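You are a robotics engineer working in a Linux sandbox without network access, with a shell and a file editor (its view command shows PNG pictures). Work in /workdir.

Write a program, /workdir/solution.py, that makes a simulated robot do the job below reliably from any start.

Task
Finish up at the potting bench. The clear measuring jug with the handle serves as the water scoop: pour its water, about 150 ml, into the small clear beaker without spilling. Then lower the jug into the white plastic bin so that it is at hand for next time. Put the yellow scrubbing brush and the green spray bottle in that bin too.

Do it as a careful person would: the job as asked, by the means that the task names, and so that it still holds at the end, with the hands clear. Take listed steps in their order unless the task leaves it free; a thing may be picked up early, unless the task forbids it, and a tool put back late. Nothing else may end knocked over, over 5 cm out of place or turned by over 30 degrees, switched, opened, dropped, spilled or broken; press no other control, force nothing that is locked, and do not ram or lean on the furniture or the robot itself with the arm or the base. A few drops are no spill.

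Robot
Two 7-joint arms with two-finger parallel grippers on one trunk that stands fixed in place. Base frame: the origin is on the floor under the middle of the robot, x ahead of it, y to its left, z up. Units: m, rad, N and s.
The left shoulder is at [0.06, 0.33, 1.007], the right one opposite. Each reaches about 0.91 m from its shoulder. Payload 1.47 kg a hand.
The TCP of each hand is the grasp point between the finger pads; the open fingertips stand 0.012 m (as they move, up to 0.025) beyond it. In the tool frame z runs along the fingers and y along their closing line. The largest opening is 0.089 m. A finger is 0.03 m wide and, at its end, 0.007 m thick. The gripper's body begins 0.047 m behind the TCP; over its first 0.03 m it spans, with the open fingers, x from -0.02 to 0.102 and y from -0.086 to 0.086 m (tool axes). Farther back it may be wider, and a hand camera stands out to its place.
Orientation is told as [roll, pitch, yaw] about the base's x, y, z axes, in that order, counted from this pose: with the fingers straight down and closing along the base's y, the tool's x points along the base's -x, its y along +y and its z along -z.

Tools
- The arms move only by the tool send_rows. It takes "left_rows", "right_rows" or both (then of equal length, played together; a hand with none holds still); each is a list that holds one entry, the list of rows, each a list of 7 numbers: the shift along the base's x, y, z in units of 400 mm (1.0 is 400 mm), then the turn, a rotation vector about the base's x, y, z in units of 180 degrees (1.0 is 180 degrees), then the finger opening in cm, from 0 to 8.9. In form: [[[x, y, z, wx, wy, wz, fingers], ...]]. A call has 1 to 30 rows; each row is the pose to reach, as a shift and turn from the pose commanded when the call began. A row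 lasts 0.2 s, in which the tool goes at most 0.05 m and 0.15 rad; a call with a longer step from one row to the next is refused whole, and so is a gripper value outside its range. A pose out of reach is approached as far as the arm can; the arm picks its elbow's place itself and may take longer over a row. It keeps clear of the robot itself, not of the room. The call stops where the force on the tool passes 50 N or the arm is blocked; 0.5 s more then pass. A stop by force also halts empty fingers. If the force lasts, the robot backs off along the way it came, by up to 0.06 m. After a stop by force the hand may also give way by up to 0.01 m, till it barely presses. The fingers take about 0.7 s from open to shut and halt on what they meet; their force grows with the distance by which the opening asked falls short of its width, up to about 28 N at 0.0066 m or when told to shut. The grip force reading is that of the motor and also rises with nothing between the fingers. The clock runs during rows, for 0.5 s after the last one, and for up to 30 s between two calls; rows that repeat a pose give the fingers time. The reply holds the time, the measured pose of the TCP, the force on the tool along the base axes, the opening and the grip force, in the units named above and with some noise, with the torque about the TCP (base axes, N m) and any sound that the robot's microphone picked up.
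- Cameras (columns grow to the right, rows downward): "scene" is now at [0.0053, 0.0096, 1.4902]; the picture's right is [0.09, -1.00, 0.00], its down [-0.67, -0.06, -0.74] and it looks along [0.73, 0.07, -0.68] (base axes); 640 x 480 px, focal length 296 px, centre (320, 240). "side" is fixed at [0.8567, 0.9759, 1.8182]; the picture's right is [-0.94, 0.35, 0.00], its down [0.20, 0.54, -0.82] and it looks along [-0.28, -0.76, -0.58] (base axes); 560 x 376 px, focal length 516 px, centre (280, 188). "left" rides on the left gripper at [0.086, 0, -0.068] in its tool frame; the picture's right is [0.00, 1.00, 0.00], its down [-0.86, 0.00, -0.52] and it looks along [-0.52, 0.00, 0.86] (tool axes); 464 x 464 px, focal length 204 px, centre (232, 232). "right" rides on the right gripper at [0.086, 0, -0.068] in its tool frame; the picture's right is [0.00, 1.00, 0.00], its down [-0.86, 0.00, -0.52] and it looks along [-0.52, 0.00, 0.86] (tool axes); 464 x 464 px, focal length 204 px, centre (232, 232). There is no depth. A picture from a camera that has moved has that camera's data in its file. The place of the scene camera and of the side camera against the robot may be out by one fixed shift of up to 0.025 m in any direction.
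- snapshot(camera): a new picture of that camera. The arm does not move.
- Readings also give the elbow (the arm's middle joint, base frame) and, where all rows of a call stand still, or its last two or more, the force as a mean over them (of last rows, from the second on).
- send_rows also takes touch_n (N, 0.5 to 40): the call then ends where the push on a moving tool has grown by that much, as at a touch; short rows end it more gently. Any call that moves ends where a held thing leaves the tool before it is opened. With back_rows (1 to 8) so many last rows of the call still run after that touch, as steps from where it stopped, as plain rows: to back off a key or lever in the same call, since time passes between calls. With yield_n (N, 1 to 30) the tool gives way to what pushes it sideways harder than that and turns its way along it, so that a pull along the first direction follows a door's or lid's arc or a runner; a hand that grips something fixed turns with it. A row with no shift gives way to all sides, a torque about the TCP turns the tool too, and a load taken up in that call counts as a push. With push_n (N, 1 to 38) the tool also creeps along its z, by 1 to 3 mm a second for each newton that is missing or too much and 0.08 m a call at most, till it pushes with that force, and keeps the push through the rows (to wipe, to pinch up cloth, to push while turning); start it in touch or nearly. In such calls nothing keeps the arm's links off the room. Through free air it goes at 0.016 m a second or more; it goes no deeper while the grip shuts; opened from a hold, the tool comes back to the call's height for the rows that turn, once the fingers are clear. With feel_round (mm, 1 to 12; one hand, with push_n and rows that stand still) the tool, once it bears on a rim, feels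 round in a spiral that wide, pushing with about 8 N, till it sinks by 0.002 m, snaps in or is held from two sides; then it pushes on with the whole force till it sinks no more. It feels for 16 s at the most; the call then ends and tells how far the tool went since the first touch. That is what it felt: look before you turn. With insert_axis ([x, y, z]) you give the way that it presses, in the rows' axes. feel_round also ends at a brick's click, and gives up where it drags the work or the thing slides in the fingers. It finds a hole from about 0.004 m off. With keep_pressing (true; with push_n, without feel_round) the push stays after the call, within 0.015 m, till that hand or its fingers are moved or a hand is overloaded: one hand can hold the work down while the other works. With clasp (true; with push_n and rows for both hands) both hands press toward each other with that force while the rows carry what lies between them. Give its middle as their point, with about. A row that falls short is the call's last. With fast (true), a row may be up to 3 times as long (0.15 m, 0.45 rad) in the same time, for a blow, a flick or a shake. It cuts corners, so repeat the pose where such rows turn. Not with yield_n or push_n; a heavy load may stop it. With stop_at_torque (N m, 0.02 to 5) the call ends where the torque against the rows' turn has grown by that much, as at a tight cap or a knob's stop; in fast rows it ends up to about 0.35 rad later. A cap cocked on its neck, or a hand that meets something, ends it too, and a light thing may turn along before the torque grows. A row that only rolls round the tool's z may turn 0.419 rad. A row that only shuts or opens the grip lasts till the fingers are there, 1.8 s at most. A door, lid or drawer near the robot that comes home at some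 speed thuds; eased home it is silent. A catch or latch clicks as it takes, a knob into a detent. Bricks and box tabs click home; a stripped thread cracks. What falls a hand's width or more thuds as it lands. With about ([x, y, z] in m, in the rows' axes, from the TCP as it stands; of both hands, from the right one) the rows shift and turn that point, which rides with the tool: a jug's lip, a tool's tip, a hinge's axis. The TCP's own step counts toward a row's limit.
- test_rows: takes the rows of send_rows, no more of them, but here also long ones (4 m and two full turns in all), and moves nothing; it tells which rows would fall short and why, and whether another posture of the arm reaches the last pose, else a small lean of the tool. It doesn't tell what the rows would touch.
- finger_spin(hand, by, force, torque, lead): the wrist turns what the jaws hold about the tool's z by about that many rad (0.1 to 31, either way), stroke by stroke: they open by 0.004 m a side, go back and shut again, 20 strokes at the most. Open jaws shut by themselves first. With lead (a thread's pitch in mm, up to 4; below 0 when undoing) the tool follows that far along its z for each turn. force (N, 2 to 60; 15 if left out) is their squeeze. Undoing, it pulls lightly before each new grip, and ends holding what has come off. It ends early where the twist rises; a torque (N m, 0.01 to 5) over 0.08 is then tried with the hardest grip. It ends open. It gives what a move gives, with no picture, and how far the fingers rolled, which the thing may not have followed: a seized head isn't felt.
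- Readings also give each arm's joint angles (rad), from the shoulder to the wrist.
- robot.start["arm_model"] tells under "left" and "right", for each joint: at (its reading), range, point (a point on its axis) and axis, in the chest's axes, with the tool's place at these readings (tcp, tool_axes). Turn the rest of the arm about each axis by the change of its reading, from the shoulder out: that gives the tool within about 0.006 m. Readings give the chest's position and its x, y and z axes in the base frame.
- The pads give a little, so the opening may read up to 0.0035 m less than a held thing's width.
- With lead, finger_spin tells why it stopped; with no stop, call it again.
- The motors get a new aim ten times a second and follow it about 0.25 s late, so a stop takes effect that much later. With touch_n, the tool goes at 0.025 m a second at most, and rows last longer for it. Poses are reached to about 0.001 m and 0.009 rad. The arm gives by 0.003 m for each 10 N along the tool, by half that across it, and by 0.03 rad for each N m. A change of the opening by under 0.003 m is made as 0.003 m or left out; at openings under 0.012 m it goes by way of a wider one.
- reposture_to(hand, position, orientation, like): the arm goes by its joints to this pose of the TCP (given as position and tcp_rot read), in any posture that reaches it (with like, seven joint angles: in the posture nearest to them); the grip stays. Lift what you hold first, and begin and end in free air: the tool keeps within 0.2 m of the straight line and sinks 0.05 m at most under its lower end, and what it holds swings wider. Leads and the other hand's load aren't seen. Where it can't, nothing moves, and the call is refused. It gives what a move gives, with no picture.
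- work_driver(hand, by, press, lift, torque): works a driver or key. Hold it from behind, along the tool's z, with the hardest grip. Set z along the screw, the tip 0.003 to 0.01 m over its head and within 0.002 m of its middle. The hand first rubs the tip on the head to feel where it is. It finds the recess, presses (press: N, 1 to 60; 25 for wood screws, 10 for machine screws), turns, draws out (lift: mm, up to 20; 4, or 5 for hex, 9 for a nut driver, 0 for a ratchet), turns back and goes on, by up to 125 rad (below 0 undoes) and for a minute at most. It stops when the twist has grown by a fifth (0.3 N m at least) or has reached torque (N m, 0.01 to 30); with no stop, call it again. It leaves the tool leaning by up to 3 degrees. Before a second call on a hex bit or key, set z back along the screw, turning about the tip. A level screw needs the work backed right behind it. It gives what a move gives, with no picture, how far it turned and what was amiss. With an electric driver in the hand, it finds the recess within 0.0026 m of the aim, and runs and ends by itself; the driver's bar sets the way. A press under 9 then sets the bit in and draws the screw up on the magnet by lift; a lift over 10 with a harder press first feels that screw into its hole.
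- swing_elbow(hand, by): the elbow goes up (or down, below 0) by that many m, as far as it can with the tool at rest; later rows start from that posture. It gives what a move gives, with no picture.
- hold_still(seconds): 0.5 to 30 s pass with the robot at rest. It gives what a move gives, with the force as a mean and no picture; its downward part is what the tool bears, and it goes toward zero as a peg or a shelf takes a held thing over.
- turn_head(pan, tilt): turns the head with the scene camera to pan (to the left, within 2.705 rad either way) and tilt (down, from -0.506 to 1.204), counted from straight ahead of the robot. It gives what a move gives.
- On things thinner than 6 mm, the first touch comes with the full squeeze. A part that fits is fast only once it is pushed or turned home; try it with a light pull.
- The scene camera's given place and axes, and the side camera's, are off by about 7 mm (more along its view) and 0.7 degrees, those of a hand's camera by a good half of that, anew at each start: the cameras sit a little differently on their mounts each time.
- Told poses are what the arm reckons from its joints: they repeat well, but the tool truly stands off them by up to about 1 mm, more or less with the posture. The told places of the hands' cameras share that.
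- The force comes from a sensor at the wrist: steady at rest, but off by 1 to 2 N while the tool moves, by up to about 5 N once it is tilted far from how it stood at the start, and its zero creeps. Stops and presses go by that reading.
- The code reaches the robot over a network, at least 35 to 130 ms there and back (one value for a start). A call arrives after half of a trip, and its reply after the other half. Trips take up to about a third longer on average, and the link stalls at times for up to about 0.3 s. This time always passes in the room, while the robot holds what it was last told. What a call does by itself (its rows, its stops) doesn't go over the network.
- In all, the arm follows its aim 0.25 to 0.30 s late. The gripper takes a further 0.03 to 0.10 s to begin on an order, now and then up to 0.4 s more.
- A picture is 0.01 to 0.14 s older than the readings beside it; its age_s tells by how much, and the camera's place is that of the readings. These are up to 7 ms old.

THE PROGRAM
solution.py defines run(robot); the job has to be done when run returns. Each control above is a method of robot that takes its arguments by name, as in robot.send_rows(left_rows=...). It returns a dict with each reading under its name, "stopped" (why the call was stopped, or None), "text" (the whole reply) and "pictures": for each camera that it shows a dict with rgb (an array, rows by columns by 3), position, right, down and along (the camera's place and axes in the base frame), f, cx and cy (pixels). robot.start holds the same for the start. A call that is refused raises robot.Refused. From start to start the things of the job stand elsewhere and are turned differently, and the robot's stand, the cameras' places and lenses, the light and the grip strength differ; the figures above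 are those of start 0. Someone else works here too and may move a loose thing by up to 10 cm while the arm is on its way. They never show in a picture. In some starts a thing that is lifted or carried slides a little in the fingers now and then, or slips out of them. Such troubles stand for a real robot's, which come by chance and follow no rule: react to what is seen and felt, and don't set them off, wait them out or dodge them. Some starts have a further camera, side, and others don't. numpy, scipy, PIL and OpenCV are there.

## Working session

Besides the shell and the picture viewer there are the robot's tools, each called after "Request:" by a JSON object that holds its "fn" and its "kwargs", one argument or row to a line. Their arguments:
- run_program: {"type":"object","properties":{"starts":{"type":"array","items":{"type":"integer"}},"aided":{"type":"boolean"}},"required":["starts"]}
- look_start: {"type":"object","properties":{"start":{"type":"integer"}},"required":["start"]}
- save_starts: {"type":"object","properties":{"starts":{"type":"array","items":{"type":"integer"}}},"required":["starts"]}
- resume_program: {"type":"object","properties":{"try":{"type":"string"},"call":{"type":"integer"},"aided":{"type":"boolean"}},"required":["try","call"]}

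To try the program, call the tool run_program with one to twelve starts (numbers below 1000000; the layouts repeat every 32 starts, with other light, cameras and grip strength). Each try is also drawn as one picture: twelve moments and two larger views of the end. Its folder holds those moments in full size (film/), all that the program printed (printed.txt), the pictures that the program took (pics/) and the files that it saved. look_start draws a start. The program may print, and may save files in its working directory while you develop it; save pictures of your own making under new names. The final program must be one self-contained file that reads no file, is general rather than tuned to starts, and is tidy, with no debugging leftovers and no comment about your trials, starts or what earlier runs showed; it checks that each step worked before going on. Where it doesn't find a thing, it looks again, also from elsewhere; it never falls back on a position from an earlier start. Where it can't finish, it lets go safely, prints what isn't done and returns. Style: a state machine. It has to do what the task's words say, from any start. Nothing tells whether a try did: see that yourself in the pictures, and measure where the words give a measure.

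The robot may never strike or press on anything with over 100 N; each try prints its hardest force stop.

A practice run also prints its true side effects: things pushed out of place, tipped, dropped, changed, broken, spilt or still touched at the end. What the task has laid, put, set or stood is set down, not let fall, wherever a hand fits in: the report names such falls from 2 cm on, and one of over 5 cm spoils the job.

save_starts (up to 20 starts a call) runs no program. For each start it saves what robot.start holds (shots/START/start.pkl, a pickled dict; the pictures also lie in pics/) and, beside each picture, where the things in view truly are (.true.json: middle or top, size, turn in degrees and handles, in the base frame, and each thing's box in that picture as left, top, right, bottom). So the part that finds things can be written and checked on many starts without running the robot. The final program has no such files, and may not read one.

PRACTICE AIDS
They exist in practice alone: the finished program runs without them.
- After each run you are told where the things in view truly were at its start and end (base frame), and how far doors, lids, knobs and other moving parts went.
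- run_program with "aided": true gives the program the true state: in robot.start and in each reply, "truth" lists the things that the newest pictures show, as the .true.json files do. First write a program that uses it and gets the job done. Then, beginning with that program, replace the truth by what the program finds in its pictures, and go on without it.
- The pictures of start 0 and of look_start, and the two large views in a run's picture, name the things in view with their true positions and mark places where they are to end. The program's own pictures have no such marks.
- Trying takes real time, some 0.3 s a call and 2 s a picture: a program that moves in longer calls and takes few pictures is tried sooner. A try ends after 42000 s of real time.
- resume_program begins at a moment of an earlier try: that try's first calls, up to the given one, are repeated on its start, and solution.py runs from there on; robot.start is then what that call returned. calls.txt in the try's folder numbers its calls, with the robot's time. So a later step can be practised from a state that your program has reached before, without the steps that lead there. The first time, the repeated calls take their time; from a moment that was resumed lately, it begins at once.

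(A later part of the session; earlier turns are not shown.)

View /workdir/runs/016_start31/film.png

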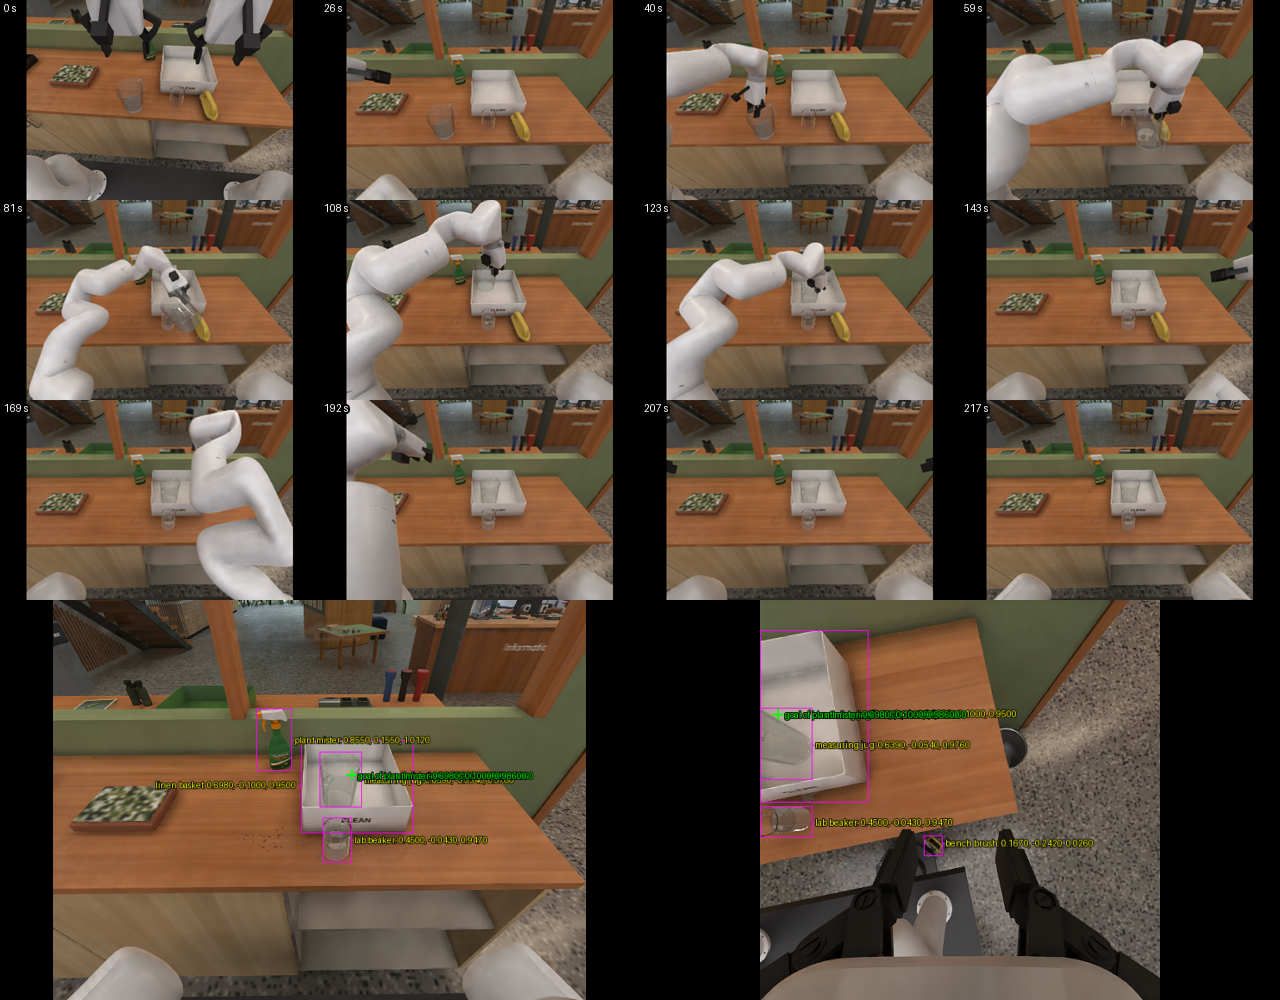

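```bash
cd /workdir && cat src/c_plan.py
```

```text
# ---------------------------------------------------------------- ways to grip

@dataclass
class Grip:
    tool: np.ndarray       # the tool's pose in the thing's frame
    way_out: np.ndarray    # the direction, in the thing's frame, from which the hand comes
    opening: float         # of the fingers, before and after
    width: float           # what they read when shut on it
    cost: float

    def backed_off(self, distance):
        return shift(*self.way_out * distance) @ self.tool


def make_grip(tool, opening, width, cost, rise=0.0):
    way_out = (0, 0, rise) - tool[:3, 2]
    return Grip(tool, way_out / length(way_out), opening, width, cost)


def jug_grip(around, lean, side, cost):
    """A deep pinch of the wall. It holds far more twist than a pinch of the narrow handle."""
    depth = 0.111 + 0.023 * lean
    at = shift(0.048 + 0.066 * depth, side * 0.0065 * np.sin(lean), depth)
    tool = turn_z(around) @ at @ turn_y(rad(5)) @ turn_z(side * np.pi / 2) @ turn_y(lean) @ FINGERS_DOWN
    return make_grip(tool, 0.044, 0.007, cost, rise=0.7)


def pouring_grips():
    """Beside the handle, leaning toward the spout, so that the hand's camera has the lip in view."""
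    return [jug_grip(-side * rad(around), rad(lean), side, 0.01 * abs(around - 75) + 0.02 * abs(lean - 30))
            for side in (-1, 1) for around in (50, 75, 100) for lean in (25, 35, 45)]


def jug_grips():
    return [jug_grip(rad(way * around), rad(lean), side, 0.01 * abs(lean - 25))
            for way in (-1, 1) for around in (45, 80, 115) for side in (-1, 1) for lean in (5, 25, 45)]


def brush_grips():
    """By its handle, or by the edge of its block if it lies on its side."""
    grips = []
    for end, lean, roll in itertools.product((0, np.pi), (-15, 0, 15, 30, 45), (0, -18, 18)):
        tool = place(-0.006, 0, 0.070, end) @ turn_x(rad(roll)) @ turn_y(rad(lean)) @ FINGERS_DOWN
        grips.append(make_grip(tool, 0.056, 0.0255, 0.015 * abs(lean - 10) + 0.15 * abs(roll), rise=0.5))
    for side, end, lean in itertools.product((-1, 1), (0, np.pi), (0, 20, 40)):
        edge = shift(-0.005, side * 0.026, 0.017) @ turn_x(-side * rad(95))
        grips.append(make_grip(edge @ turn_z(end) @ turn_y(rad(lean)) @ FINGERS_DOWN, 0.06, 0.036, 2.0))
    return grips


def bottle_grips():
    """By the collar, where the head catches on the fingers if it slides; by the head; by the body if it lies.

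    None of them touches the trigger.
    """
    grips = []
    for side, around in itertools.product((-1, 1), (25, 45, 65, 85)):
        tool = place(0, 0, 0.152, side * rad(around)) @ turn_y(rad(78)) @ FINGERS_DOWN @ shift(z=-0.01)
        grips.append(make_grip(tool, 0.056 if around < 50 else 0.046, 0.032, 0.015 * around))
    for end, lean in itertools.product((0, np.pi), rad([-15, 0, 20, 40, 55, 70])):
        x, z = -0.014 * np.sin(lean) * bool(end), 0.184 + 0.025 * np.cos(lean) + 0.015 * abs(np.sin(lean))
        grips.append(make_grip(place(x, 0, z, end) @ turn_y(lean) @ FINGERS_DOWN, 0.056, 0.024, 3.5, rise=0.3))
    for side, end, lean in itertools.product((-1, 1), (0, np.pi), (60, 75, 90, 110)):
        tool = place(0, 0, 0.058, side * np.pi / 2) @ turn_y(rad(lean)) @ turn_z(end) @ FINGERS_DOWN
        grips.append(make_grip(tool, 0.089, 0.082, 8.0))
    return grips


# ---------------------------------------------------------------- planning

HOVER, CLOSE_BY = 0.13, 0.06      # how far from its grip the hand stops to look
FARTHEST_BACK = -0.75             # of the shoulder's second joint, in a posture that is reached by the joints
USUAL_COST, REGRIP_COST, LYING_COST = 5.0, 8.0, 14.0      # of stowing a thing, and what comes on top
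LAST_DROP = 0.035                 # how far over its spot a thing is when it starts straight down
# Heights of a carried thing's foot over the bench, each with its cost.
OVER_BENCH = ((0.045, 0.0), (0.125, 2.5))
OVER_RIM = ((0.122, 2.2), (0.142, 0.7), (0.185, 1.1))
# The lip during the pour: the jug's tilt in degrees, how far short of the beaker's middle, how high over its rim.
POUR_PATH = np.array([(20, 0.05, 0.085), (45, 0.028, 0.042), (62, 0.016, 0.021), (78, 0.016, 0.014),
                      (100, 0.012, 0.013)])
POUR_PATH[:, 0] = rad(POUR_PATH[:, 0])


def pouring_pose(beaker, heading, extra, tilt):
    """The jug's pose at a tilt. Its handle points along the heading; the lip is raised by the extra height."""
    back, up = (np.interp(tilt, POUR_PATH[:, 0], POUR_PATH[:, i]) for i in (1, 2))
    over = place(beaker[0, 3], beaker[1, 3], BENCH + BEAKER_HEIGHT + extra, heading)
    return over @ shift(back, 0, up) @ turn_y(-tilt) @ shift(*-JUG_LIP)


def gap_cost(gap):
    return 5 * np.maximum(1 - gap / 0.03, 0) ** 2


def cell_of(poses, size=0.03):
    """A number that is the same for poses close together."""
    return (np.round(poses[:, :2, 3] / size) @ (1000, 10) + np.round(yaw_of(poses) / rad(60))).astype(int)


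class Plans:
    """Alternatives that are played through together: arrays with one entry for each."""

    def __init__(self, **columns):
        self.__dict__.update(columns)

    def __len__(self):
        return len(self.cost)

    def __getitem__(self, index):
        return Plans(**{name: column[index] for name, column in vars(self).items()})

    def branch(self, **options):
        """Each alternative once with each of the options."""
        count = len(next(iter(options.values())))
        out = self[np.repeat(np.arange(len(self)), count)]
        vars(out).update({name: np.asarray(values)[np.tile(np.arange(count), len(self))]
                          for name, values in options.items()})
        return out

    def best(self, count, kinds=None, guess=0.0):
        """The cheapest ones, but spread over the kinds."""
        cost = self.cost + guess
        order = np.argsort(cost)
        if kinds is not None:
            seen = {}
            rank = [next(seen.setdefault(kind, itertools.count())) for kind in kinds[order].tolist()]
            order = order[np.argsort(cost[order] + 0.7 * np.array(rank), kind="stable")]
        return self[order[:count]]


class Planner:
    """Plays moves through for one arm and one thing, in a world with the other arm at rest."""

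    def __init__(self, arm, world, other_arm, name=None):
        self.arm, self.world, self.name = arm, world, name
        self.around = world.obstacles(without=name) + other_arm + [arm.column()]
        self.room = self.around + [world.bench()] + arm.trunk()
        self.elbow_room = world.obstacles(without=name) + [world.bench()]
        self.target = solids_at(name, world.things[name]) if name in world.things else []

    def gap(self, joints, grip=None, standing=False):
        """The least gap to the room, of the arm and of the thing held with the grip."""
        tool, hand, links = self.arm.balls(joints)
        gap = np.min([clearance(hand, HAND_BALLS[:, 3], self.room),
                      clearance(links, LINK_RADII, self.room + (self.target if standing else [])),
                      clearance(links[:, -1:], ELBOW_REACH, self.elbow_room)], 0)
        if grip is not None:
            gap = np.minimum(gap, clearance(carry_points(tool @ invert(grip), SHAPES[self.name].points), 0.0,
                                            self.around))
        return gap

    def stretch(self, tools):
        """How far the arm must stretch at the least for these poses: 0 at ease, 1 at its full length."""
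        wrist = tools[..., :3, 3] - 0.247 * tools[..., :3, 2] - self.arm.shoulder
        along = np.sum(wrist * tools[..., :3, 2], -1)
        across = np.sqrt(np.maximum(np.sum(wrist ** 2, -1) - along ** 2, 0))
        return np.maximum(np.hypot(along, across - 0.076) - 0.55, 0) / 0.095

    def play(self, plans, route, holding=False, standing=False):
        """Follows each route (alternatives, poses, 4, 4) in straight lines; keeps and prices those that work."""
        good = self.stretch(route).max(1) < 1
        plans, route = plans[good], route[good]
        if not len(plans):
            return plans
        joints, grips = plans.joints.copy(), plans.grip if holding else None
        first_gap = self.gap(joints, grips, standing)
        least_gap = np.minimum(0.006, first_gap - 0.002)     # what starts out closer may not get closer still
        least_room = np.minimum(0.07, self.arm.joint_room(joints) - 0.02)
        gap, room, travel = np.full(len(plans), 1.0), np.full(len(plans), 1.0), np.zeros(len(plans))
        route = np.concatenate([self.arm.forward(joints)[0][:, None], route], 1)
        alive = np.ones(len(plans), bool)
        for leg in range(route.shape[1] - 1):
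            move, spin = difference(route[:, leg], route[:, leg + 1])
            steps = np.ceil(np.maximum(length(move) / 0.02, length(spin) / 0.12) + 1e-6)
            for step in range(1, int(steps.max()) + 1):
                now = np.flatnonzero(alive & (steps >= step))
                if not len(now):
                    break
                share = (step / steps[now])[:, None]
                target = advance(route[now, leg], share * move[now], share * spin[now])
                change, _ = self.arm.correction(joints[now], target)
                rest, error = self.arm.correction(joints[now] + change, target)
                joints[now] += change + rest
                travel[now] += length(change)
                gap[now] = np.minimum(gap[now], self.gap(joints[now], grips[now] if holding else None, standing))
                room[now] = np.minimum(room[now], self.arm.joint_room(joints[now]))
                alive[now] = ((error < 0.008) & (np.abs(change).max(1) < 0.45) & (gap[now] > least_gap[now])
                              & (room[now] > least_room[now]))
        plans.joints = joints
        plans.cost = plans.cost + 0.15 * travel + gap_cost(gap) + 4 * np.maximum(1 - room / 0.4, 0) ** 2
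        return plans[alive]

    def swing_gap(self, start, end):
        """The least gap on the way from postures to postures by the joints."""
        share = np.linspace(0, 1, 25)[1:, None, None]
        joints = (start + share * (end - start)).reshape(-1, 7)
        _, hand, _ = self.arm.balls(joints)
        gap = np.minimum(self.gap(joints, standing=True), clearance(hand, HAND_BALLS[:, 3], self.target))
        return gap.reshape(24, -1).min(0)

    def raised(self, joints):
        """The same postures with the shoulder drawn back, which lifts the hand."""
        joints = joints.copy()
        joints[..., 1] = np.clip(FARTHEST_BACK, joints[..., 1] - 0.45, joints[..., 1])
        return joints

    def swings(self, start, ends):
        """For each end posture, the postures to pass on a clear way to it, or None."""
        start = np.tile(start, (len(ends), 1))
        ways = [None] * len(ends)
        for stops in ([], [self.raised(ends)], [self.raised(start), self.raised(ends)]):
            todo = np.flatnonzero([way is None for way in ways])
            if len(todo):
                chain = [posture[todo] for posture in [start, *stops, ends]]
                gap = np.min([self.swing_gap(a, b) for a, b in zip(chain, chain[1:])], 0)
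                need = np.minimum(0.04, np.minimum(self.gap(chain[0], standing=True),
                                                   self.gap(chain[-1], standing=True)) - 0.005)
                for k in np.flatnonzero(gap > np.maximum(need, 0.0)):
                    ways[todo[k]] = [posture[k] for posture in chain[1:]]
        return ways

    def takes(self, grips, start, count=40):
        """Ways to come from the start posture and grip the thing where it stands."""
        pose = self.world.things[self.name]
        tools = np.array([grip.tool for grip in grips])
        index, joints = self.arm.postures(pose @ tools)
        plans = Plans(choice=index, grip=tools[index], joints=joints, gripping=joints.copy(),
                      cost=np.array([grip.cost for grip in grips])[index] + 0.2 * np.abs(joints[:, 2]))
        if len(plans):
            plans = plans[self.gap(joints, standing=True) > 0.006]
        hovers = pose @ np.array([grip.backed_off(HOVER) for grip in grips])
        plans = self.play(plans, hovers[plans.choice, None], standing=True)
        plans = plans[plans.joints[:, 1] > FARTHEST_BACK]
        plans = plans.best(2 * count, plans.choice)
        plans.hover, plans.joints = plans.joints, plans.gripping
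        plans = plans[np.array([way is not None for way in self.swings(start, plans.hover)], bool)]
        plans.way_out = np.array([grip.way_out for grip in grips])[plans.choice]
        return plans.best(count, plans.choice)

    def attitudes(self, start, goal, shares):
        """The thing's tilt on the way, without its yaw and with its lowest point at zero: (count, shares, 4, 4)."""
        first, last = (difference(turn_z(yaw_of(pose)), pose)[1][:, None] @ turn_z(yaw_of(pose))[:, :3, :3]
                       * has_fallen(pose)[:, None, None] for pose in (start, goal))
        tilted = turn(first + shares[:, None] * (last - first))
        return shift(z=-SHAPES[self.name].lowest(tilted)) @ tilted

    def carries(self, plans, heights, shorts, count):
        """Adds the carry to each alternative's goal: up, over while turning either way round, and down.

        The high part may end short of the goal, which saves reach. The most promising are played through.
        """
        if not len(plans):
            return plans
        shares = np.linspace(0, 1, 4)
        plans.start = self.arm.forward(plans.joints)[0] @ invert(plans.grip)
        plans.tilted_grips = self.attitudes(plans.start, plans.goal, shares) @ plans.grip[:, None]
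        level, short, long_way = combinations(range(len(heights)), shorts, (0, 1))
        height, height_cost = np.array(heights)[level.astype(int)].T
        plans = plans.branch(height=height, height_cost=height_cost, short=short, long_way=long_way > 0)
        swing = wrap(yaw_of(plans.goal) - yaw_of(plans.start))
        plans.swing = np.where(plans.long_way, swing - np.copysign(2 * np.pi, swing), swing)
        plans = plans[np.abs(plans.swing) < 4.5]
        first, last = (plans.start @ plans.grip)[:, None, :2, 3], (plans.goal @ plans.grip)[:, None, :2, 3]
        outward = last - self.arm.shoulder[:2]
        last = last - plans.short[:, None, None] * outward / length(outward)[..., None]
        yaws = yaw_of(plans.start)[:, None] + shares * plans.swing[:, None]
        over = place(0, 0, BENCH + plans.height[:, None], yaws) @ plans.tilted_grips
        over[..., :2, 3] = first + shares[:, None] * (last - first)
        down = np.stack([shift(z=plans.last_drop) @ plans.goal, plans.goal], 1) @ plans.grip[:, None]
        plans.route = np.concatenate([over, down], 1)
        over_edge = self.world.front + 0.04 - (plans.route @ invert(plans.grip)[:, None])[..., 0, 3].min(1)
        plans.cost = plans.cost + plans.height_cost + 8 * plans.short + 30 * np.maximum(over_edge, 0)
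        stretch = self.stretch(plans.route).max(1)
        guess = (0.4 * np.abs(plans.swing) + 3 * stretch ** 2)[stretch < 1]
        plans = plans[stretch < 1]
        plans = plans.best(count, plans.kind * 10 + np.round(50 * plans.height), guess)
        return self.play(plans, plans.route, holding=True)

    def hand_fits(self, plans, poses):
        """The alternatives in which hand, wrist and thing are clear and in reach with the thing at these poses."""
        tools = poses @ plans.grip
        balls = np.vstack([HAND_BALLS, WRIST_BALLS])
        good = self.stretch(tools) < 1
        if good.any():
            good[good] = clearance(carry_points(tools[good], balls[:, :3]), balls[:, 3], self.room) > 0.006
        return good

    def thing_gap(self, poses):
        return clearance(carry_points(poses, SHAPES[self.name].points), 0.0, self.around)

    def pours(self, plans, count=8):
        """Adds the carry to the beaker and the pour, which ends where it began."""
        beaker = self.world.things["beaker"]
        heading, extra = combinations(rad(np.arange(0, 360, 15)), (0.0, 0.012))
        free = np.all([self.thing_gap(pouring_pose(beaker, heading, extra, tilt)) > 0.006
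                       for tilt in POUR_PATH[:, 0]], 0)
        if not (free.any() and len(plans)):
            return plans[:0]
        plans = plans.branch(heading=heading[free], extra=extra[free], last_drop=np.zeros(free.sum()))
        plans.cost = plans.cost + 200 * plans.extra
        for tilt in POUR_PATH[::-1, 0]:
            plans.goal = pouring_pose(beaker, plans.heading, plans.extra, tilt)
            plans = plans[self.hand_fits(plans, plans.goal)]
        plans.kind = plans.choice * 100 + np.round(plans.heading / rad(30))
        plans = self.carries(plans, OVER_BENCH, (0.0,), 1200)
        if not len(plans):
            return plans
        plans.at_beaker = plans.joints
        route = [pouring_pose(beaker, plans.heading, plans.extra, tilt) @ plans.grip for tilt in POUR_PATH[:, 0]]
        plans = self.play(plans, np.stack(route, 1), holding=True)
        plans.joints = plans.at_beaker
        return self.priced_to_the_bin(plans.best(count, plans.choice))

    def priced_to_the_bin(self, pours):
        """The pours, best first, with the cost of stowing the jug afterwards: at once, or after a new grip."""
        pours.number = np.arange(len(pours))
        stows, costs = self.stows(pours), pours.cost + REGRIP_COST
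        if len(stows):
            np.minimum.at(costs, stows.number, stows.cost)
        pours.cost = costs
        return pours.best(len(pours))

    def sets_down(self, plans, spots, costs, heights, shorts):
        """Adds the carry to one of the spots (poses of the thing), and the way out of the open hand."""
        if not (len(plans) and len(spots)):
            return plans[:0]
        plans = plans.branch(goal=spots, spot_cost=costs, kind=cell_of(spots),
                             last_drop=np.full(len(spots), LAST_DROP))
        plans.cost = plans.cost + plans.spot_cost
        plans = plans[self.hand_fits(plans, plans.goal)]
        plans = self.carries(plans.best(6000, plans.kind), heights, shorts, 1500)
        if not len(plans):
            return plans
        plans.at_goal = plans.joints
        away = plans.goal @ shift(*(plans.way_out * HOVER).T) @ plans.grip
        plans = self.play(plans, away[:, None])
        return plans.best(200, plans.kind)

    def stows(self, plans):
        """Adds the carry to a free spot in the bin. Only what has fallen over may be laid there."""
        x, y, yaw = combinations(np.linspace(-0.11, 0.11, 15), np.linspace(-0.14, 0.14, 19), np.arange(12) * rad(30))
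        spots = self.world.things["bin"] @ place(x, y, BIN_FLOOR, yaw)
        if has_fallen(self.world.things[self.name]):
            spots = np.vstack([spots] + [spots @ attitude for attitude in SHAPES[self.name].lying()])
        spots = spots[self.world.within_walls(self.name, spots)]
        spots = spots[self.thing_gap(spots) > 0.012] if len(spots) else spots
        return self.sets_down(plans, spots, LYING_COST * has_fallen(spots), OVER_RIM, (0.0, 0.05))

    def shifts(self, plans, handy):
        """Adds the carry to a free spot on the bench, if possible near the handy place."""
        x, y, yaw = combinations(self.world.front + np.arange(0.08, 0.45, 0.04), np.arange(-0.44, 0.5, 0.04),
                                 rad(np.arange(0, 360, 30)))
        spots = place(x, y, BENCH, yaw)
        points = carry_points(spots, SHAPES[self.name].points)
        gap = self.thing_gap(spots)
        on_bench = points[..., 0].min(1) > self.world.front + 0.01
        free = on_bench & (gap > 0.025) & ~self.world.within_walls(self.name, spots)
        costs = 12 * length(spots[:, :2, 3] - handy) + 30 * (0.06 - gap)
        return self.sets_down(plans, spots[free], costs[free], OVER_BENCH, (0.0,))
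```

```bash
cd /workdir && cat src/a_geometry.py src/b_arm.py
```

```text
"""Potting bench: pour the jug's water into the beaker, then put jug, brush and spray bottle in the bin.

The things are found by fitting their known shapes to the camera pictures. Every move is first played
through on a model of the arm, to keep it within reach and clear of the room. A state machine (Job)
runs the steps, checks each one, and goes back to looking whenever a check fails.
"""
import itertools
from contextlib import suppress
from dataclasses import dataclass, field, replace

import cv2
import numpy as np
from scipy import ndimage
from scipy.spatial.transform import Rotation

BENCH = 0.90          # height of the bench top
BENCH_DEPTH = 0.60
BIN_FLOOR = 0.004     # thickness of the bin's floor
HANDS = ("left", "right")
rad = np.radians


# ---------------------------------------------------------------- poses (4 x 4, in batches)

def shift(x=0.0, y=0.0, z=0.0):
    xyz = np.stack(np.broadcast_arrays(x, y, z), -1)
    out = np.tile(np.eye(4), xyz.shape[:-1] + (1, 1))
    out[..., :3, 3] = xyz
    return out


def turn(vector):
    vector = np.asarray(vector, float)
    out = np.tile(np.eye(4), vector.shape[:-1] + (1, 1))
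    out[..., :3, :3] = Rotation.from_rotvec(vector.reshape(-1, 3)).as_matrix().reshape(vector.shape + (3,))
    return out


def turn_x(angle):
    return turn(np.multiply.outer(angle, (1, 0, 0)))


def turn_y(angle):
    return turn(np.multiply.outer(angle, (0, 1, 0)))


def turn_z(angle):
    return turn(np.multiply.outer(angle, (0, 0, 1)))


def place(x, y, z, yaw=0.0):
    return shift(x, y, z) @ turn_z(yaw)


def invert(pose):
    return np.linalg.inv(pose)


def carry_points(pose, points):
    return points @ np.swapaxes(pose[..., :3, :3], -1, -2) + pose[..., None, :3, 3]


def difference(start, end):
    """The shift and the rotation vector, in base axes, that lead from one pose to another."""
    spin = end[..., :3, :3] @ np.swapaxes(start[..., :3, :3], -1, -2)
    vector = Rotation.from_matrix(spin.reshape(-1, 3, 3)).as_rotvec().reshape(spin.shape[:-1])
    return end[..., :3, 3] - start[..., :3, 3], vector


def advance(start, move, spin):
    out = turn(spin) @ start
    out[..., :3, 3] = start[..., :3, 3] + move
    return out


def has_moved(before, now, distance, angle):
    move, spin = difference(before, now)
    return length(move) > distance or length(spin) > angle


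def yaw_of(pose):
    return np.arctan2(pose[..., 1, 0], pose[..., 0, 0])


def tilt_of(pose):
    return np.arccos(np.clip(pose[..., 2, 2], -1, 1))


def has_fallen(pose):
    return tilt_of(pose) > rad(40)


def wrap(angle):
    return (angle + np.pi) % (2 * np.pi) - np.pi


def length(vector):
    return np.linalg.norm(vector, axis=-1)


def combinations(*values):
    return np.array(list(itertools.product(*values)), float).T


FINGERS_DOWN = turn_y(np.pi)


# ---------------------------------------------------------------- the things' shapes

def ring(z, a, b=None, count=16, x=0.0):
    angle = np.linspace(0, 2 * np.pi, count, endpoint=False)
    return np.c_[x + a * np.cos(angle), (b or a) * np.sin(angle), np.full(count, z)]


def prism(outline, half_width):
    """An outline in the xz plane, drawn out along y."""
    return np.array([(x, side * half_width, z) for x, z in outline for side in (-1, 1)])


def rod(start, end, radius):
    ball = np.vstack([ring(radius * np.sin(a), radius * np.cos(a), count=8) for a in rad([-65, -25, 0, 25, 65])])
    return np.vstack([ball + start, ball + end])


def line(corners, step):
    """Evenly spaced points along a chain of corners."""
    corners = np.asarray(corners, float)
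    run = np.r_[0, np.cumsum(length(np.diff(corners, axis=0)))]
    at = np.linspace(0, run[-1], int(run[-1] / step) + 2)
    return np.stack([np.interp(at, run, column) for column in corners.T], -1)


def thin_out(points, count):
    chosen = [int(np.argmax(length(points - points.mean(0))))]
    distance = length(points - points[chosen[0]])
    while len(chosen) < count:
        chosen.append(int(np.argmax(distance)))
        distance = np.minimum(distance, length(points - points[chosen[-1]]))
    return points[chosen]


def hull_points(parts, count):
    """Points spread over a body that is made of convex parts."""
    between = [(part[:, None] * share + part[None] * (1 - share)).reshape(-1, 3)
               for part in parts for share in (0.25, 0.5)]
    return thin_out(np.vstack(between), count)


@dataclass
class Shape:
    """A kind of thing. Its frame stands in the middle of its foot, z up."""
    label: str
    height: float
    solids: list                                  # for clearance: (middle, half sizes, corner radius)
    points: np.ndarray = None                     # for clearance when it is carried
    parts: list = field(default_factory=list)     # what it looks like: (colour, corners of a convex part)
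    falls: list = field(default_factory=list)     # the attitudes in which it may lie after a fall

    @property
    def middle(self):
        return np.array([[0, 0, self.height / 2]])

    def lowest(self, poses):
        return (poses[..., 2, :3] @ self.points.T).min(-1) + poses[..., 2, 3]

    def lying(self):
        """Its poses after a fall, with its middle over the origin."""
        poses = [attitude @ shift(z=-self.height / 2) for attitude in self.falls]
        return [shift(z=-self.lowest(pose)) @ pose for pose in poses]


JUG_HEIGHT, JUG_RIM, JUG_FOOT = 0.145, 0.0593, 0.0495
JUG_LIP = np.array([-0.0715, 0.0, 0.143])
BEAKER_HEIGHT, BEAKER_RIM = 0.095, 0.0345
BIN_HALF, BIN_HEIGHT = np.array([0.15, 0.18]), 0.10


def jug_rim():
    """The rim, from the lip round to the lip. The handle is at +x."""
    angle = rad(np.linspace(138, 0, 24))
    spout = [JUG_LIP, (-0.0703, 0.005, 0.143), (-0.0660, 0.0125, 0.1435), (-0.056, 0.0255, 0.1445)]
    half = np.vstack([spout, np.c_[JUG_RIM * np.cos(angle), JUG_RIM * np.sin(angle), np.full(24, JUG_HEIGHT)]])
    return np.vstack([half, half[-2::-1] * (1, -1, 1)])


JUG_HANDLE = np.array([(0.059, 0, 0.131), (0.082, 0, 0.131), (0.092, 0, 0.126), (0.096, 0, 0.115), (0.093, 0, 0.026)])


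def jug_shape():
    wall = [ring(z, JUG_FOOT + (JUG_RIM - JUG_FOOT) * z / JUG_HEIGHT) for z in (0, 0.035, 0.07, 0.105)]
    points = np.vstack(wall + [line(jug_rim(), 0.02), line(JUG_HANDLE + (0.005, 0, 0), 0.02)])
    solids = [((0, 0, 0.0725), (0.06, 0.06, 0.0725), 0.06), ((0.015, 0, 0.08), (0.087, 0.012, 0.065), 0.005)]
    falls = [turn_x(side * rad(86)) @ turn_z(-side * rad(26)) for side in (-1, 1)]
    return Shape("jug", JUG_HEIGHT, solids, points, [], falls)


def brush_shape():
    half = [(-0.0815, 0.012), (-0.074, 0.023), (0.038, 0.0315), (0.058, 0.024), (0.0815, 0.004)]
    block = np.array([(x, side * y, z) for x, y in half for side in (-1, 1) for z in (0.022, 0.036)])
    bar = [(-0.066, 0, 0.040), (-0.062, 0, 0.060), (-0.048, 0, 0.072), (0.030, 0, 0.072), (0.046, 0, 0.060),
           (0.054, 0, 0.040)]
    parts = [block] + [rod(a, b, 0.012) for a, b in zip(bar, bar[1:])]
    points = hull_points([np.vstack([block, block * (0.97, 0.95, 0)])] + parts[1:], 70)
    solids = [((0, 0, 0.018), (0.082, 0.032, 0.018), 0.015), ((-0.008, 0, 0.06), (0.072, 0.012, 0.024), 0.01)]
    return Shape("brush", 0.084, solids, points, [("yellow", part) for part in parts], turn_x(rad([-110, 110])))


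def bottle_shape():
    """The nozzle and the trigger are at -x."""
    body = np.vstack([ring(0, 0.038, 0.023), ring(0.008, 0.041, 0.026), ring(0.06, 0.041, 0.026)])
    shoulder = np.vstack([ring(0.07, 0.041, 0.026), ring(0.085, 0.037, 0.024), ring(0.13, 0.0135)])
    neck = np.vstack([ring(0.13, 0.0135), ring(0.152, 0.0135)])
    collar = np.vstack([ring(0.152, 0.0165), ring(0.172, 0.0165), ring(0.186, 0.013)])
    trigger = prism([(-0.034, 0.194), (-0.042, 0.194), (-0.047, 0.168), (-0.045, 0.149), (-0.04, 0.149)], 0.0045)
    nozzle = prism([(-0.057, 0.204), (-0.057, 0.221), (-0.044, 0.221), (-0.044, 0.204)], 0.0085)
    head = prism([(-0.043, 0.224), (0.022, 0.222), (0.033, 0.214), (0.036, 0.187), (-0.015, 0.19),
                  (-0.043, 0.198)], 0.012)
    tail = prism([(0.033, 0.214), (0.041, 0.179), (0.036, 0.177), (0.02, 0.187)], 0.012)
    parts = [("printed", body), ("green", shoulder), ("green", neck), ("orange", collar), ("orange", trigger),
             ("orange", nozzle), ("white", head), ("white", tail)]
    solids = [((0, 0, 0.05), (0.042, 0.027, 0.05), 0.022), ((0, 0, 0.125), (0.028, 0.02, 0.025), 0.018),
              ((-0.0075, 0, 0.187), (0.05, 0.016, 0.038), 0.005)]
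    points = hull_points([part for _, part in parts], 70)
    return Shape("spray bottle", 0.225, solids, points, parts, turn_x(rad([-95, 95])))


def bin_shape():
    (a, b), h = BIN_HALF, BIN_HEIGHT / 2
    walls = [((side * (a - 0.003), 0, h), (0.003, b, h), 0.0) for side in (-1, 1)]
    walls += [((0, side * (b - 0.003), h), (a, 0.003, h), 0.0) for side in (-1, 1)]
    edges = [line([(a, b, z), (-a, b, z), (-a, -b, z), (a, -b, z), (a, b, z)], 0.04) for z in (0, BIN_HEIGHT)]
    return Shape("bin", BIN_HEIGHT, walls, np.vstack(edges), [("white", np.vstack(edges))])


def beaker_shape():
    points = np.vstack([ring(0, BEAKER_RIM), ring(BEAKER_HEIGHT, BEAKER_RIM)])
    solids = [((0, 0, BEAKER_HEIGHT / 2), (0.037, 0.037, BEAKER_HEIGHT / 2), 0.037)]
    return Shape("beaker", BEAKER_HEIGHT, solids, points)


SHAPES = {"bin": bin_shape(), "brush": brush_shape(), "bottle": bottle_shape(), "jug": jug_shape(),
          "beaker": beaker_shape()}


def solids_at(name, pose):
    return [(pose @ shift(*middle), np.array(half), radius) for middle, half, radius in SHAPES[name].solids]


def box_solid(low, high):
    low, high = np.array(low, float), np.array(high, float)
    return shift(*(low + high) / 2), (high - low) / 2, 0.0


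def post_solid(middle, radius, half_height):
    return shift(*middle), np.array([radius, radius, half_height]), radius


def clearance(points, radii, solids, horizon=0.06):
    """The least gap between each set of balls (sets, balls, 3) and the solids, up to the horizon."""
    least = np.full(len(points), horizon, np.float32)
    points = points.astype(np.float32)
    middle = (points.max(1) + points.min(1)) / 2
    spread = length(points.max(1) - middle) + np.max(radii)

    def distance(at, pose, half, radius):
        local = np.abs((at - pose[:3, 3].astype(np.float32)) @ pose[:3, :3].astype(np.float32))
        x, y = local[..., 0] - np.float32(half[0] - radius), local[..., 1] - np.float32(half[1] - radius)
        side = np.hypot(np.maximum(x, 0), np.maximum(y, 0)) + np.minimum(np.maximum(x, y), 0) - np.float32(radius)
        top = local[..., 2] - np.float32(half[2])
        return np.hypot(np.maximum(side, 0), np.maximum(top, 0)) + np.minimum(np.maximum(side, top), 0)

    for solid in solids:
        near = distance(middle, *solid) - spread < least
        if near.any():
            least[near] = np.minimum(least[near], (distance(points[near], *solid) - radii).min(1))
    return least


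@dataclass
class World:
    """What is known of the room: the bench's edges, the things' poses, and patches of low clutter."""
    front: float
    right_end: float
    things: dict
    clutter: list

    @property
    def wall(self):
        return self.front + BENCH_DEPTH

    def bench(self):
        return box_solid((self.front, self.right_end, 0.0), (self.wall, 3.0, BENCH))

    def obstacles(self, without=None):
        solids = [box_solid((self.wall, -3.0, 0.0), (self.wall + 1, 3.0, 3.0))] + self.clutter
        for name, pose in self.things.items():
            if name != without:
                solids += solids_at(name, pose)
        return solids

    def moved(self, name, pose):
        return replace(self, things={**self.things, name: pose})

    def without(self, name):
        return replace(self, things={other: pose for other, pose in self.things.items() if other != name})

    def within_walls(self, name, poses, leeway=0.0):
        """Whether the thing, at these poses, reaches below the bin's rim, and only inside the bin."""
        local = carry_points(invert(self.things["bin"]) @ poses, SHAPES[name].points)
        low, inside = local[..., 2] < BIN_HEIGHT, (np.abs(local[..., :2]) < BIN_HALF + leeway).all(-1)
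        return low.any(-1) & (inside | ~low).all(-1)

    def in_bin(self, name):
        return name in self.things and bool(self.within_walls(name, self.things[name], 0.012))


# ---------------------------------------------------------------- the arm

def hand_balls(opening):
    """Balls (x, y, z, radius in the tool frame) that cover the fingers and the gripper's body."""
    y = opening / 2
    balls = [(x, side * (y + 0.005), z, 0.006) for side in (-1, 1) for x in (-0.01, 0.01)
             for z in (0.018, 0.0, -0.018)]
    for side in (-1, 1):
        balls += [(0, side * (y + 0.014), -0.04, 0.016), (0, side * (y + 0.026), -0.064, 0.017),
                  (0, side * 0.035, -0.09, 0.033)]
    return np.array(balls)


HAND_BALLS = hand_balls(0.056)
WRIST_BALLS = np.array([(0.086, 0, -0.07, 0.025), (0.06, 0, -0.105, 0.018), (-0.043, 0, -0.11, 0.022),
                        (0, 0, -0.125, 0.052), (0, 0, -0.165, 0.05), (0, 0, -0.205, 0.05), (0, 0, -0.25, 0.06)])
FOREARM = np.array([0.0, 0.075, 0.15, 0.225, 0.3])     # balls on the forearm, counted from the wrist
LINK_RADII = np.r_[WRIST_BALLS[:, 3], 0.065, 0.062, 0.058, 0.055, 0.06, 0.085]
ELBOW_REACH = 0.14                                     # of its housing, which stands out to the side


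class Arm:
    """The kinematics of one arm. Joint angles come in batches (count, 7)."""

    def __init__(self, start, hand):
        model, chest = start["arm_model"][hand], np.array(start["chest position"])
        self.hand = hand
        self.outward = 1.0 if hand == "left" else -1.0
        self.zero = np.array(model["at"])
        self.points = np.array(model["point"]) + chest
        self.axes = np.array(model["axis"]) / length(np.array(model["axis"]))[:, None]
        self.tool = shift(*(np.array(model["tcp"]) + chest))
        self.tool[:3, :3] = Rotation.from_matrix(np.array(model["tool_axes"]).T).as_matrix()
        self.cross = [np.cross(np.eye(3), axis) for axis in self.axes]
        self.shoulder = self.points[0]
        self.forearm_sign = np.sign((self.points[3] - self.points[4]) @ self.axes[4])
        # The limits keep the elbow from locking straight and the hand from folding onto the arm.
        self.low, self.high = np.array(model["range"]).T
        self.low[[3, 5]] = 0.55, -1.3
        self.high[[3, 5]] = 2.95, 2.75

    def forward(self, joints):
        """The tool's pose, and each joint's point and axis."""
        spin, move = np.tile(np.eye(3), (len(joints), 1, 1)), np.zeros((len(joints), 3))
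        points, axes = np.empty((2, len(joints), 7, 3))
        angles = (joints - self.zero)[:, :, None, None]
        for i, cross in enumerate(self.cross):
            points[:, i], axes[:, i] = spin @ self.points[i] + move, spin @ self.axes[i]
            spin = spin @ (np.eye(3) + np.sin(angles[:, i]) * cross + (1 - np.cos(angles[:, i])) * (cross @ cross))
            move = points[:, i] - spin @ self.points[i]
        tool = shift(*move.T)
        tool[:, :3, :3] = spin
        return tool @ self.tool, points, axes

    def correction(self, joints, target, damping=1e-5):
        """The least change of the joints that takes the tool to the target, as the robot's control picks it."""
        tool, points, axes = self.forward(joints)
        move, spin = difference(tool, target)
        error = np.c_[move, 0.3 * spin]
        rates = np.concatenate([np.cross(axes, tool[:, None, :3, 3] - points), 0.3 * axes], 2)
        normal = np.swapaxes(rates, 1, 2) @ rates + damping * np.eye(6)
        return (rates @ np.linalg.solve(normal, error[..., None]))[..., 0], length(error)

    def postures(self, targets, elbows=(-0.7, 0.0, 0.7), wrists=(-1.3, 0.0, 1.3)):
        """Postures that reach the targets: the index of the target, and the joints."""
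        index, elbow, wrist = combinations(range(len(targets)), elbows, wrists)
        index = index.astype(int)
        targets = targets[index]
        reach = targets[:, :3, 3] - 0.25 * targets[:, :3, 2] - self.shoulder
        joints = np.tile([0.0, -0.1, 0.0, 1.6, 0.0, 1.1, 0.0], (len(index), 1))
        joints[:, 0] = self.axes[0, 2] * (np.arctan2(reach[:, 1], reach[:, 0]) + elbow)
        joints[:, 2] = -self.axes[0, 2] * elbow
        joints[:, 4] = wrist
        for _ in range(30):
            change, error = self.correction(joints, targets, 1e-3)
            joints += change * np.minimum(1, 0.5 / (np.abs(change).max(1, keepdims=True) + 1e-9))
            joints[:, 6] = wrap(joints[:, 6])
            joints[:, :6] = np.clip(joints[:, :6], self.low[:6] + 0.1, self.high[:6] - 0.1)
        good = (error < 0.001) & (self.joint_room(joints) > 0.09)
        _, first = np.unique(np.c_[index, np.round(joints / 0.5)][good], axis=0, return_index=True)
        return index[good][first], joints[good][first]

    def joint_room(self, joints):
        return np.minimum(joints - self.low, self.high - joints).min(-1)

    def balls(self, joints):
        """The tool's pose, and the middles of the balls of the hand and of the links."""
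        tool, points, axes = self.forward(joints)
        forearm = points[:, 4, None] + self.forearm_sign * FOREARM[:, None] * axes[:, 4, None]
        links = np.concatenate([carry_points(tool, WRIST_BALLS[:, :3]), forearm, points[:, 3, None]], 1)
        return tool, carry_points(tool, HAND_BALLS[:, :3]), links

    def solids(self, joints):
        """This arm as an obstacle to the other one."""
        _, hand, links = self.balls(joints[None])
        balls = list(zip(links[0], LINK_RADII)) + [(hand[0].mean(0), 0.08), ((links[0, -1] + self.shoulder) / 2, 0.09)]
        return [post_solid(middle, radius, radius) for middle, radius in balls] + [self.column()]

    def column(self):
        return post_solid(self.shoulder - (0, 0, 0.1), 0.075, 0.18)

    def trunk(self):
        return [post_solid((0, 0, 1.1), 0.05, 0.5), box_solid((-0.2, -0.5, 0.0), (0.2, 0.5, 0.75))]

    def pose_at(self, x, y, z, heading, lean):
        """A pose of the tool with the camera on top. Positive y and heading lie to the arm's own side."""
        return place(x, self.outward * y, z, self.outward * heading) @ turn_y(-lean) @ turn_x(np.pi)

    def posture_at(self, *where):
        return self.postures(self.pose_at(*where)[None], (0.0,), (0.0,))[1][0]
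```

```bash
cd /workdir && cat src/e_body.py && cat rv.py trace.py tj.py
```

```text
# ---------------------------------------------------------------- driving the robot

class Trouble(Exception):
    """A step did not go as it should."""


class Body:
    """The robot's controls, with the latest readings."""

    def __init__(self, robot):
        self.robot = robot
        self.readings = dict(robot.start)
        self.arms = {hand: Arm(robot.start, hand) for hand in HANDS}
        self.fingers = {hand: self.width(hand) for hand in HANDS}     # the opening last asked for

    def call(self, control, **arguments):
        try:
            reply = getattr(self.robot, control)(**arguments)
        except self.robot.Refused as refusal:
            raise Trouble(f"{control} was refused: {refusal}") from refusal
        self.readings.update(reply)
        return reply

    def tool(self, hand):
        pose = shift(*self.readings[hand + "_position"])
        pose[:3, :3] = Rotation.from_euler("xyz", self.readings[hand + "_tcp_rot"]).as_matrix()
        return pose @ FINGERS_DOWN

    def joints(self, hand):
        return np.array(self.readings[hand + "_joint angles"])

    def width(self, hand):
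        return self.readings[hand + "_width"]

    def load(self, hand):
        """The downward force on the hand at rest. Only differences at one attitude of the tool mean much."""
        return -self.call("hold_still", seconds=1.0)[hand + "_contact_force"][2]

    def send(self, hand, poses, **options):
        """One call that leads through the poses, a row for each. Returns why it stopped, if it did."""
        move, spin = difference(self.tool(hand), np.array(poses))
        rows = np.c_[move / 0.4, spin / np.pi, np.full(len(poses), min(100 * self.fingers[hand], 8.9))]
        return self.call("send_rows", **{hand + "_rows": [rows.tolist()]}, **options)["stopped"]

    def rows_to(self, hand, route, pace, twist):
        poses, start = [], self.tool(hand)
        for end in route:
            move, spin = difference(start, end)
            count = int(max(length(move) / pace, length(spin) / twist)) + 1
            poses += [advance(start, move * k / count, spin * k / count) for k in range(1, count + 1)]
            start = end
        return poses

    def follow(self, hand, route, pace=0.03, twist=0.1, **options):
        """Moves in straight lines through the route's poses. Pace (m) and twist (rad) are the steps of a row."""
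        poses = self.rows_to(hand, route, pace, twist)
        for part in np.array_split(poses, -(-len(poses) // 29)):
            stopped = self.send(hand, self.rows_to(hand, part[:1], 0.045, 0.14)[-2:] + list(part[1:]), **options)
            if not stopped and has_moved(self.tool(hand), part[-1], 0.004, 0.04):
                stopped = self.send(hand, self.rows_to(hand, part[-1:], pace / 2, twist / 2)[:30], **options)
            if stopped:
                raise Trouble(f"the {hand} hand was stopped: {stopped}")
            if has_moved(self.tool(hand), part[-1], 0.012, 0.08):
                raise Trouble(f"the {hand} hand fell short")

    def lower_until_borne(self, hand, depth):
        """Goes straight down, gently, until something takes the load off the hand."""
        hanging, lowest = self.load(hand), shift(z=-depth) @ self.tool(hand)
        for _ in range(12):
            stopped = self.send(hand, self.rows_to(hand, [lowest], 0.002, 0.1)[:30], touch_n=3.5)
            if stopped and "blocked" in stopped:
                break
            if stopped:
                self.send(hand, [shift(z=-0.0012) @ self.tool(hand)])
                if hanging - self.load(hand) > 1.5:
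                    return
            if self.tool(hand)[2, 3] < lowest[2, 3] + 0.002:
                break
        raise Trouble(f"nothing took the load off the {hand} hand")

    def set_fingers(self, hand, opening):
        self.fingers[hand] = opening
        self.send(hand, [self.tool(hand)])
        self.call("hold_still", seconds=0.5)
        return self.width(hand)

    def swing(self, hand, joints):
        """Goes to a posture by the joints. The robot does not always find its way there at the first attempt."""
        tool = self.arms[hand].forward(joints[None])[0][0]
        angles = Rotation.from_matrix((tool @ invert(FINGERS_DOWN))[:3, :3]).as_euler("xyz")
        for _ in range(3):
            with suppress(Trouble):
                reply = self.call("reposture_to", hand=hand, position=tool[:3, 3].tolist(),
                                  orientation=angles.tolist(), like=joints.tolist())
                if reply["stopped"] or np.abs(self.joints(hand) - joints).max() < 0.5:
                    break
        if has_moved(self.tool(hand), tool, 0.015, 0.1):
            raise Trouble(f"the {hand} arm did not get to its posture")

    def picture(self, camera):
        return self.call("snapshot", camera=camera)["pictures"][camera]


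"""Helpers to replay the perception of a recorded run (solution.py namespace from src)."""
import pickle, json, glob, time, sys
exec(''.join(open(f'/workdir/src/{f}.py').read() for f in ('a_geometry','b_arm','c_plan','e_body','d_eyes','f_job')))
np.set_printoptions(precision=3,suppress=True,linewidth=200)
from ld import load_log
from PIL import Image
from mont import mont
NAMES={'measuring jug':('jug',-0.015),'lab beaker':('beaker',0.002),'linen basket':('bin',0),'bench brush':('brush',0),'plant mister':('bottle',0.0075)}
TN={v[0]:k for k,v in NAMES.items()}
CEN={'jug':(0.015,0,0.0725),'brush':(0,0,0.042),'bottle':(-0.0075,0,0.1125),'bin':(0,0,.05),'beaker':(-0.002,0,.0475)}; HAN={'jug':(0.0955,0,0.08),'brush':(-0.0098,0,0.075)}
def true_things(lst):
    out={}
    for t in lst:
        if t['name'] in NAMES:
            n,dx=NAMES[t['name']]; out[n]=place(t['centre'][0],t['centre'][1],t.get('foot_top_z',[BENCH])[0],rad(t['yaw']))@shift(dx,0,0)
    return out
def tool_of(r,hand):
    pose = shift(*r[hand + "_position"]); pose[:3, :3] = Rotation.from_euler("xyz", r[hand + "_tcp_rot"]).as_matrix()
    return pose @ FINGERS_DOWN
def view_of(e,C):
    c=e['camera']; return View(e['pic'],C[c],None if c=='scene' else (tool_of(e['readings'],c),e['readings'][c+'_width']))
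def errs(n,P,t):
    o=[np.round((carry_points(P,np.array([CEN[n]]))[0]-t['centre'])*1000).astype(int)]
    if n in HAN: o.append(np.round((carry_points(P,np.array([HAN[n]]))[0]-t['handles'][0])*1000).astype(int))
    return np.hstack(o+[round(np.degrees(tilt_of(P)))-t.get('tilt',0)])
def short(n,P,truth):
    t=[t for t in truth or [] if t['name']==TN[n]]
    if P is None: return 'None'
    if not t: return '?'
    a=errs(n,P,t[0]); return f'{np.abs(a[:-1]).max()}/{a[-1]}'
def overlay(v,rgb,items,scale=1,col=(0,255,255)):
    im=cv2.resize(rgb,None,fx=scale,fy=scale,interpolation=cv2.INTER_CUBIC).copy()
    for name,P in items:
      if SHAPES[name].parts:
        for _,part in SHAPES[name].parts:
            px=(v.project(carry_points(P,part))+0.5)*scale-0.5
            cv2.polylines(im,[cv2.convexHull(np.round(np.clip(px,-3000,3000)*8).astype(np.int32))],True,col,1,cv2.LINE_AA,3)
      else:
        for c in LOOKS[name].curves:
            px=(v.project(carry_points(P,c.points))+0.5)*scale-0.5
            for p in px: cv2.circle(im,tuple(int(x) for x in np.round(np.clip(p,-3000,3000))),1,col,-1)
    return im
def crop(v,im,point,scale,size=400):
    c=((v.project(np.array([point]))[0]+0.5)*scale).astype(int)
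    return Image.fromarray(im).crop((c[0]-size//2,c[1]-size//2,c[0]+size//2,c[1]+size//2))
class Run:
    def __init__(s,d):
        s.st,s.log=load_log('/workdir/runs/'+d); s.d=d
        s.at={e['call']:i for i,e in enumerate(s.log)}
        cams=[e['cams'] for e in s.log if e.get('cams')]
        if cams: s.C={c:Camera(**k) for c,k in cams[-1].items()}
        else:
            s.C={c:Camera() for c in ('left','right','scene')}
            eyes=Eyes.__new__(Eyes); eyes.first_views=[View(s.st['pictures'][h],s.C[h],(tool_of(s.st,h),s.st[h+'_width'])) for h in HANDS]
            eyes.get_bearings([view_of(e,s.C) for e in s.log[:3]])
    def views(s,*calls): return [view_of(s.log[s.at[c]],s.C) for c in calls]
    def e(s,call): return s.log[s.at[call]]
    def world(s,call): return World(**s.e(call)['world'])
    def truth(s,*calls): return [t for c in calls for t in s.e(c)['truth'] or []]
    def groups(s):
        out=[]
        for e in s.log:
            if out and e['call']==out[-1][-1]+1 and e['camera'] not in [s.e(c)['camera'] for c in out[-1]] and s.e(out[-1][-1])['camera']!='scene' and s.e(out[-1][0])['camera']=='left': out[-1].append(e['call'])
            else: out.append([e['call']])
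        return out
    def state(s,call): return [t for t in s.e(call)['tags'] if t not in('call','picture','look','g','<listcomp>','<module>','run')]
from scipy.optimize import least_squares
SIZE={'jug':(0.173,0.12,0.145),'brush':(0.163,0.063,0.084),'bottle':(0.099,0.053,0.225)}
def true_pose(n,t,guess):
    corners=np.array(CEN[n])+combinations(*[(-a/2,a/2) for a in t['size']]).T
    def pose(x): return advance(guess,x[:3],x[3:])
    def res(x):
        P=pose(x); r=[*(carry_points(P,np.array([CEN[n]]))[0]-t['centre'])/0.0004,(np.degrees(tilt_of(P))-t.get('tilt',0))/0.4]
        if n in HAN and t.get('handles'): r+=[*(carry_points(P,np.array([HAN[n]]))[0]-t['handles'][0])/0.0004]
        if np.degrees(tilt_of(P))<50: r.append(np.degrees(wrap(yaw_of(P)-rad(t['yaw'])))/0.6)
        if 'foot_top_z' in t:
            z=carry_points(P,corners)[:,2]; r+=[(z.min()-t['foot_top_z'][0])/0.0005,(z.max()-t['foot_top_z'][1])/0.0005]
        return np.r_[r,x[3:]/0.3]
    s=least_squares(res,np.zeros(6),x_scale=[.001]*3+[.01]*3); return pose(s.x),np.abs(s.fun).max()
import pickle,sys
d=sys.argv[1]; a,b=int(sys.argv[2]),int(sys.argv[3]); h=sys.argv[4] if len(sys.argv)>4 else 'left'
calls=pickle.load(open(f'runs/{d}/calls.pkl','rb'))
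for i,c in enumerate(calls[a-1:b],a):
    r=c['reply']; st=[t for t in c['tags'] if t not in('call','send','g','run','picture','look')][:2]
    if c['name']=='snapshot': print(i,'snap',c['args']['camera'],st); continue
    print(i,c['name'],st,r['time_s'],r[h+'_position'],'w',r[h+'_width'],'g',r[h+'_grasp_force'],'F',r.get(h+'_mean force',r[h+'_contact_force']),'M',r[h+'_moment'],(r['stopped'] or '')[:70])
from rv import *
d,a,b,h=sys.argv[1],int(sys.argv[2]),int(sys.argv[3]),sys.argv[4]
calls=pickle.load(open(f'runs/{d}/calls.pkl','rb')); st,_=pickle.load(open(f'runs/{d}/log.pkl','rb')); arm=Arm(st,h)
np.set_printoptions(precision=2)
for i,c in enumerate(calls[a-1:b],a):
    r=c['reply']; tg=[t for t in c['tags'] if t not in('call','send','g','run','picture','look','follow')][:1]
    if c['name']=='snapshot': continue
    q=np.array(r[h+'_joint angles']); w=World(**c['world']); _,hand,links=arm.balls(q[None])
    rows=c['args'].get(h+'_rows')
    print(i,c['name'][:4],tg[0][:8],rows and len(rows[0]),r['time_s'],np.array(r[h+'_position']),q,'elb',np.array(r[h+'_elbow']),'gap',round(1000*float(clearance(links,LINK_RADII,[w.bench()],1)[0])),'F',np.round(r[h+'_contact_force']),(r['stopped'] or '')[:50])
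```

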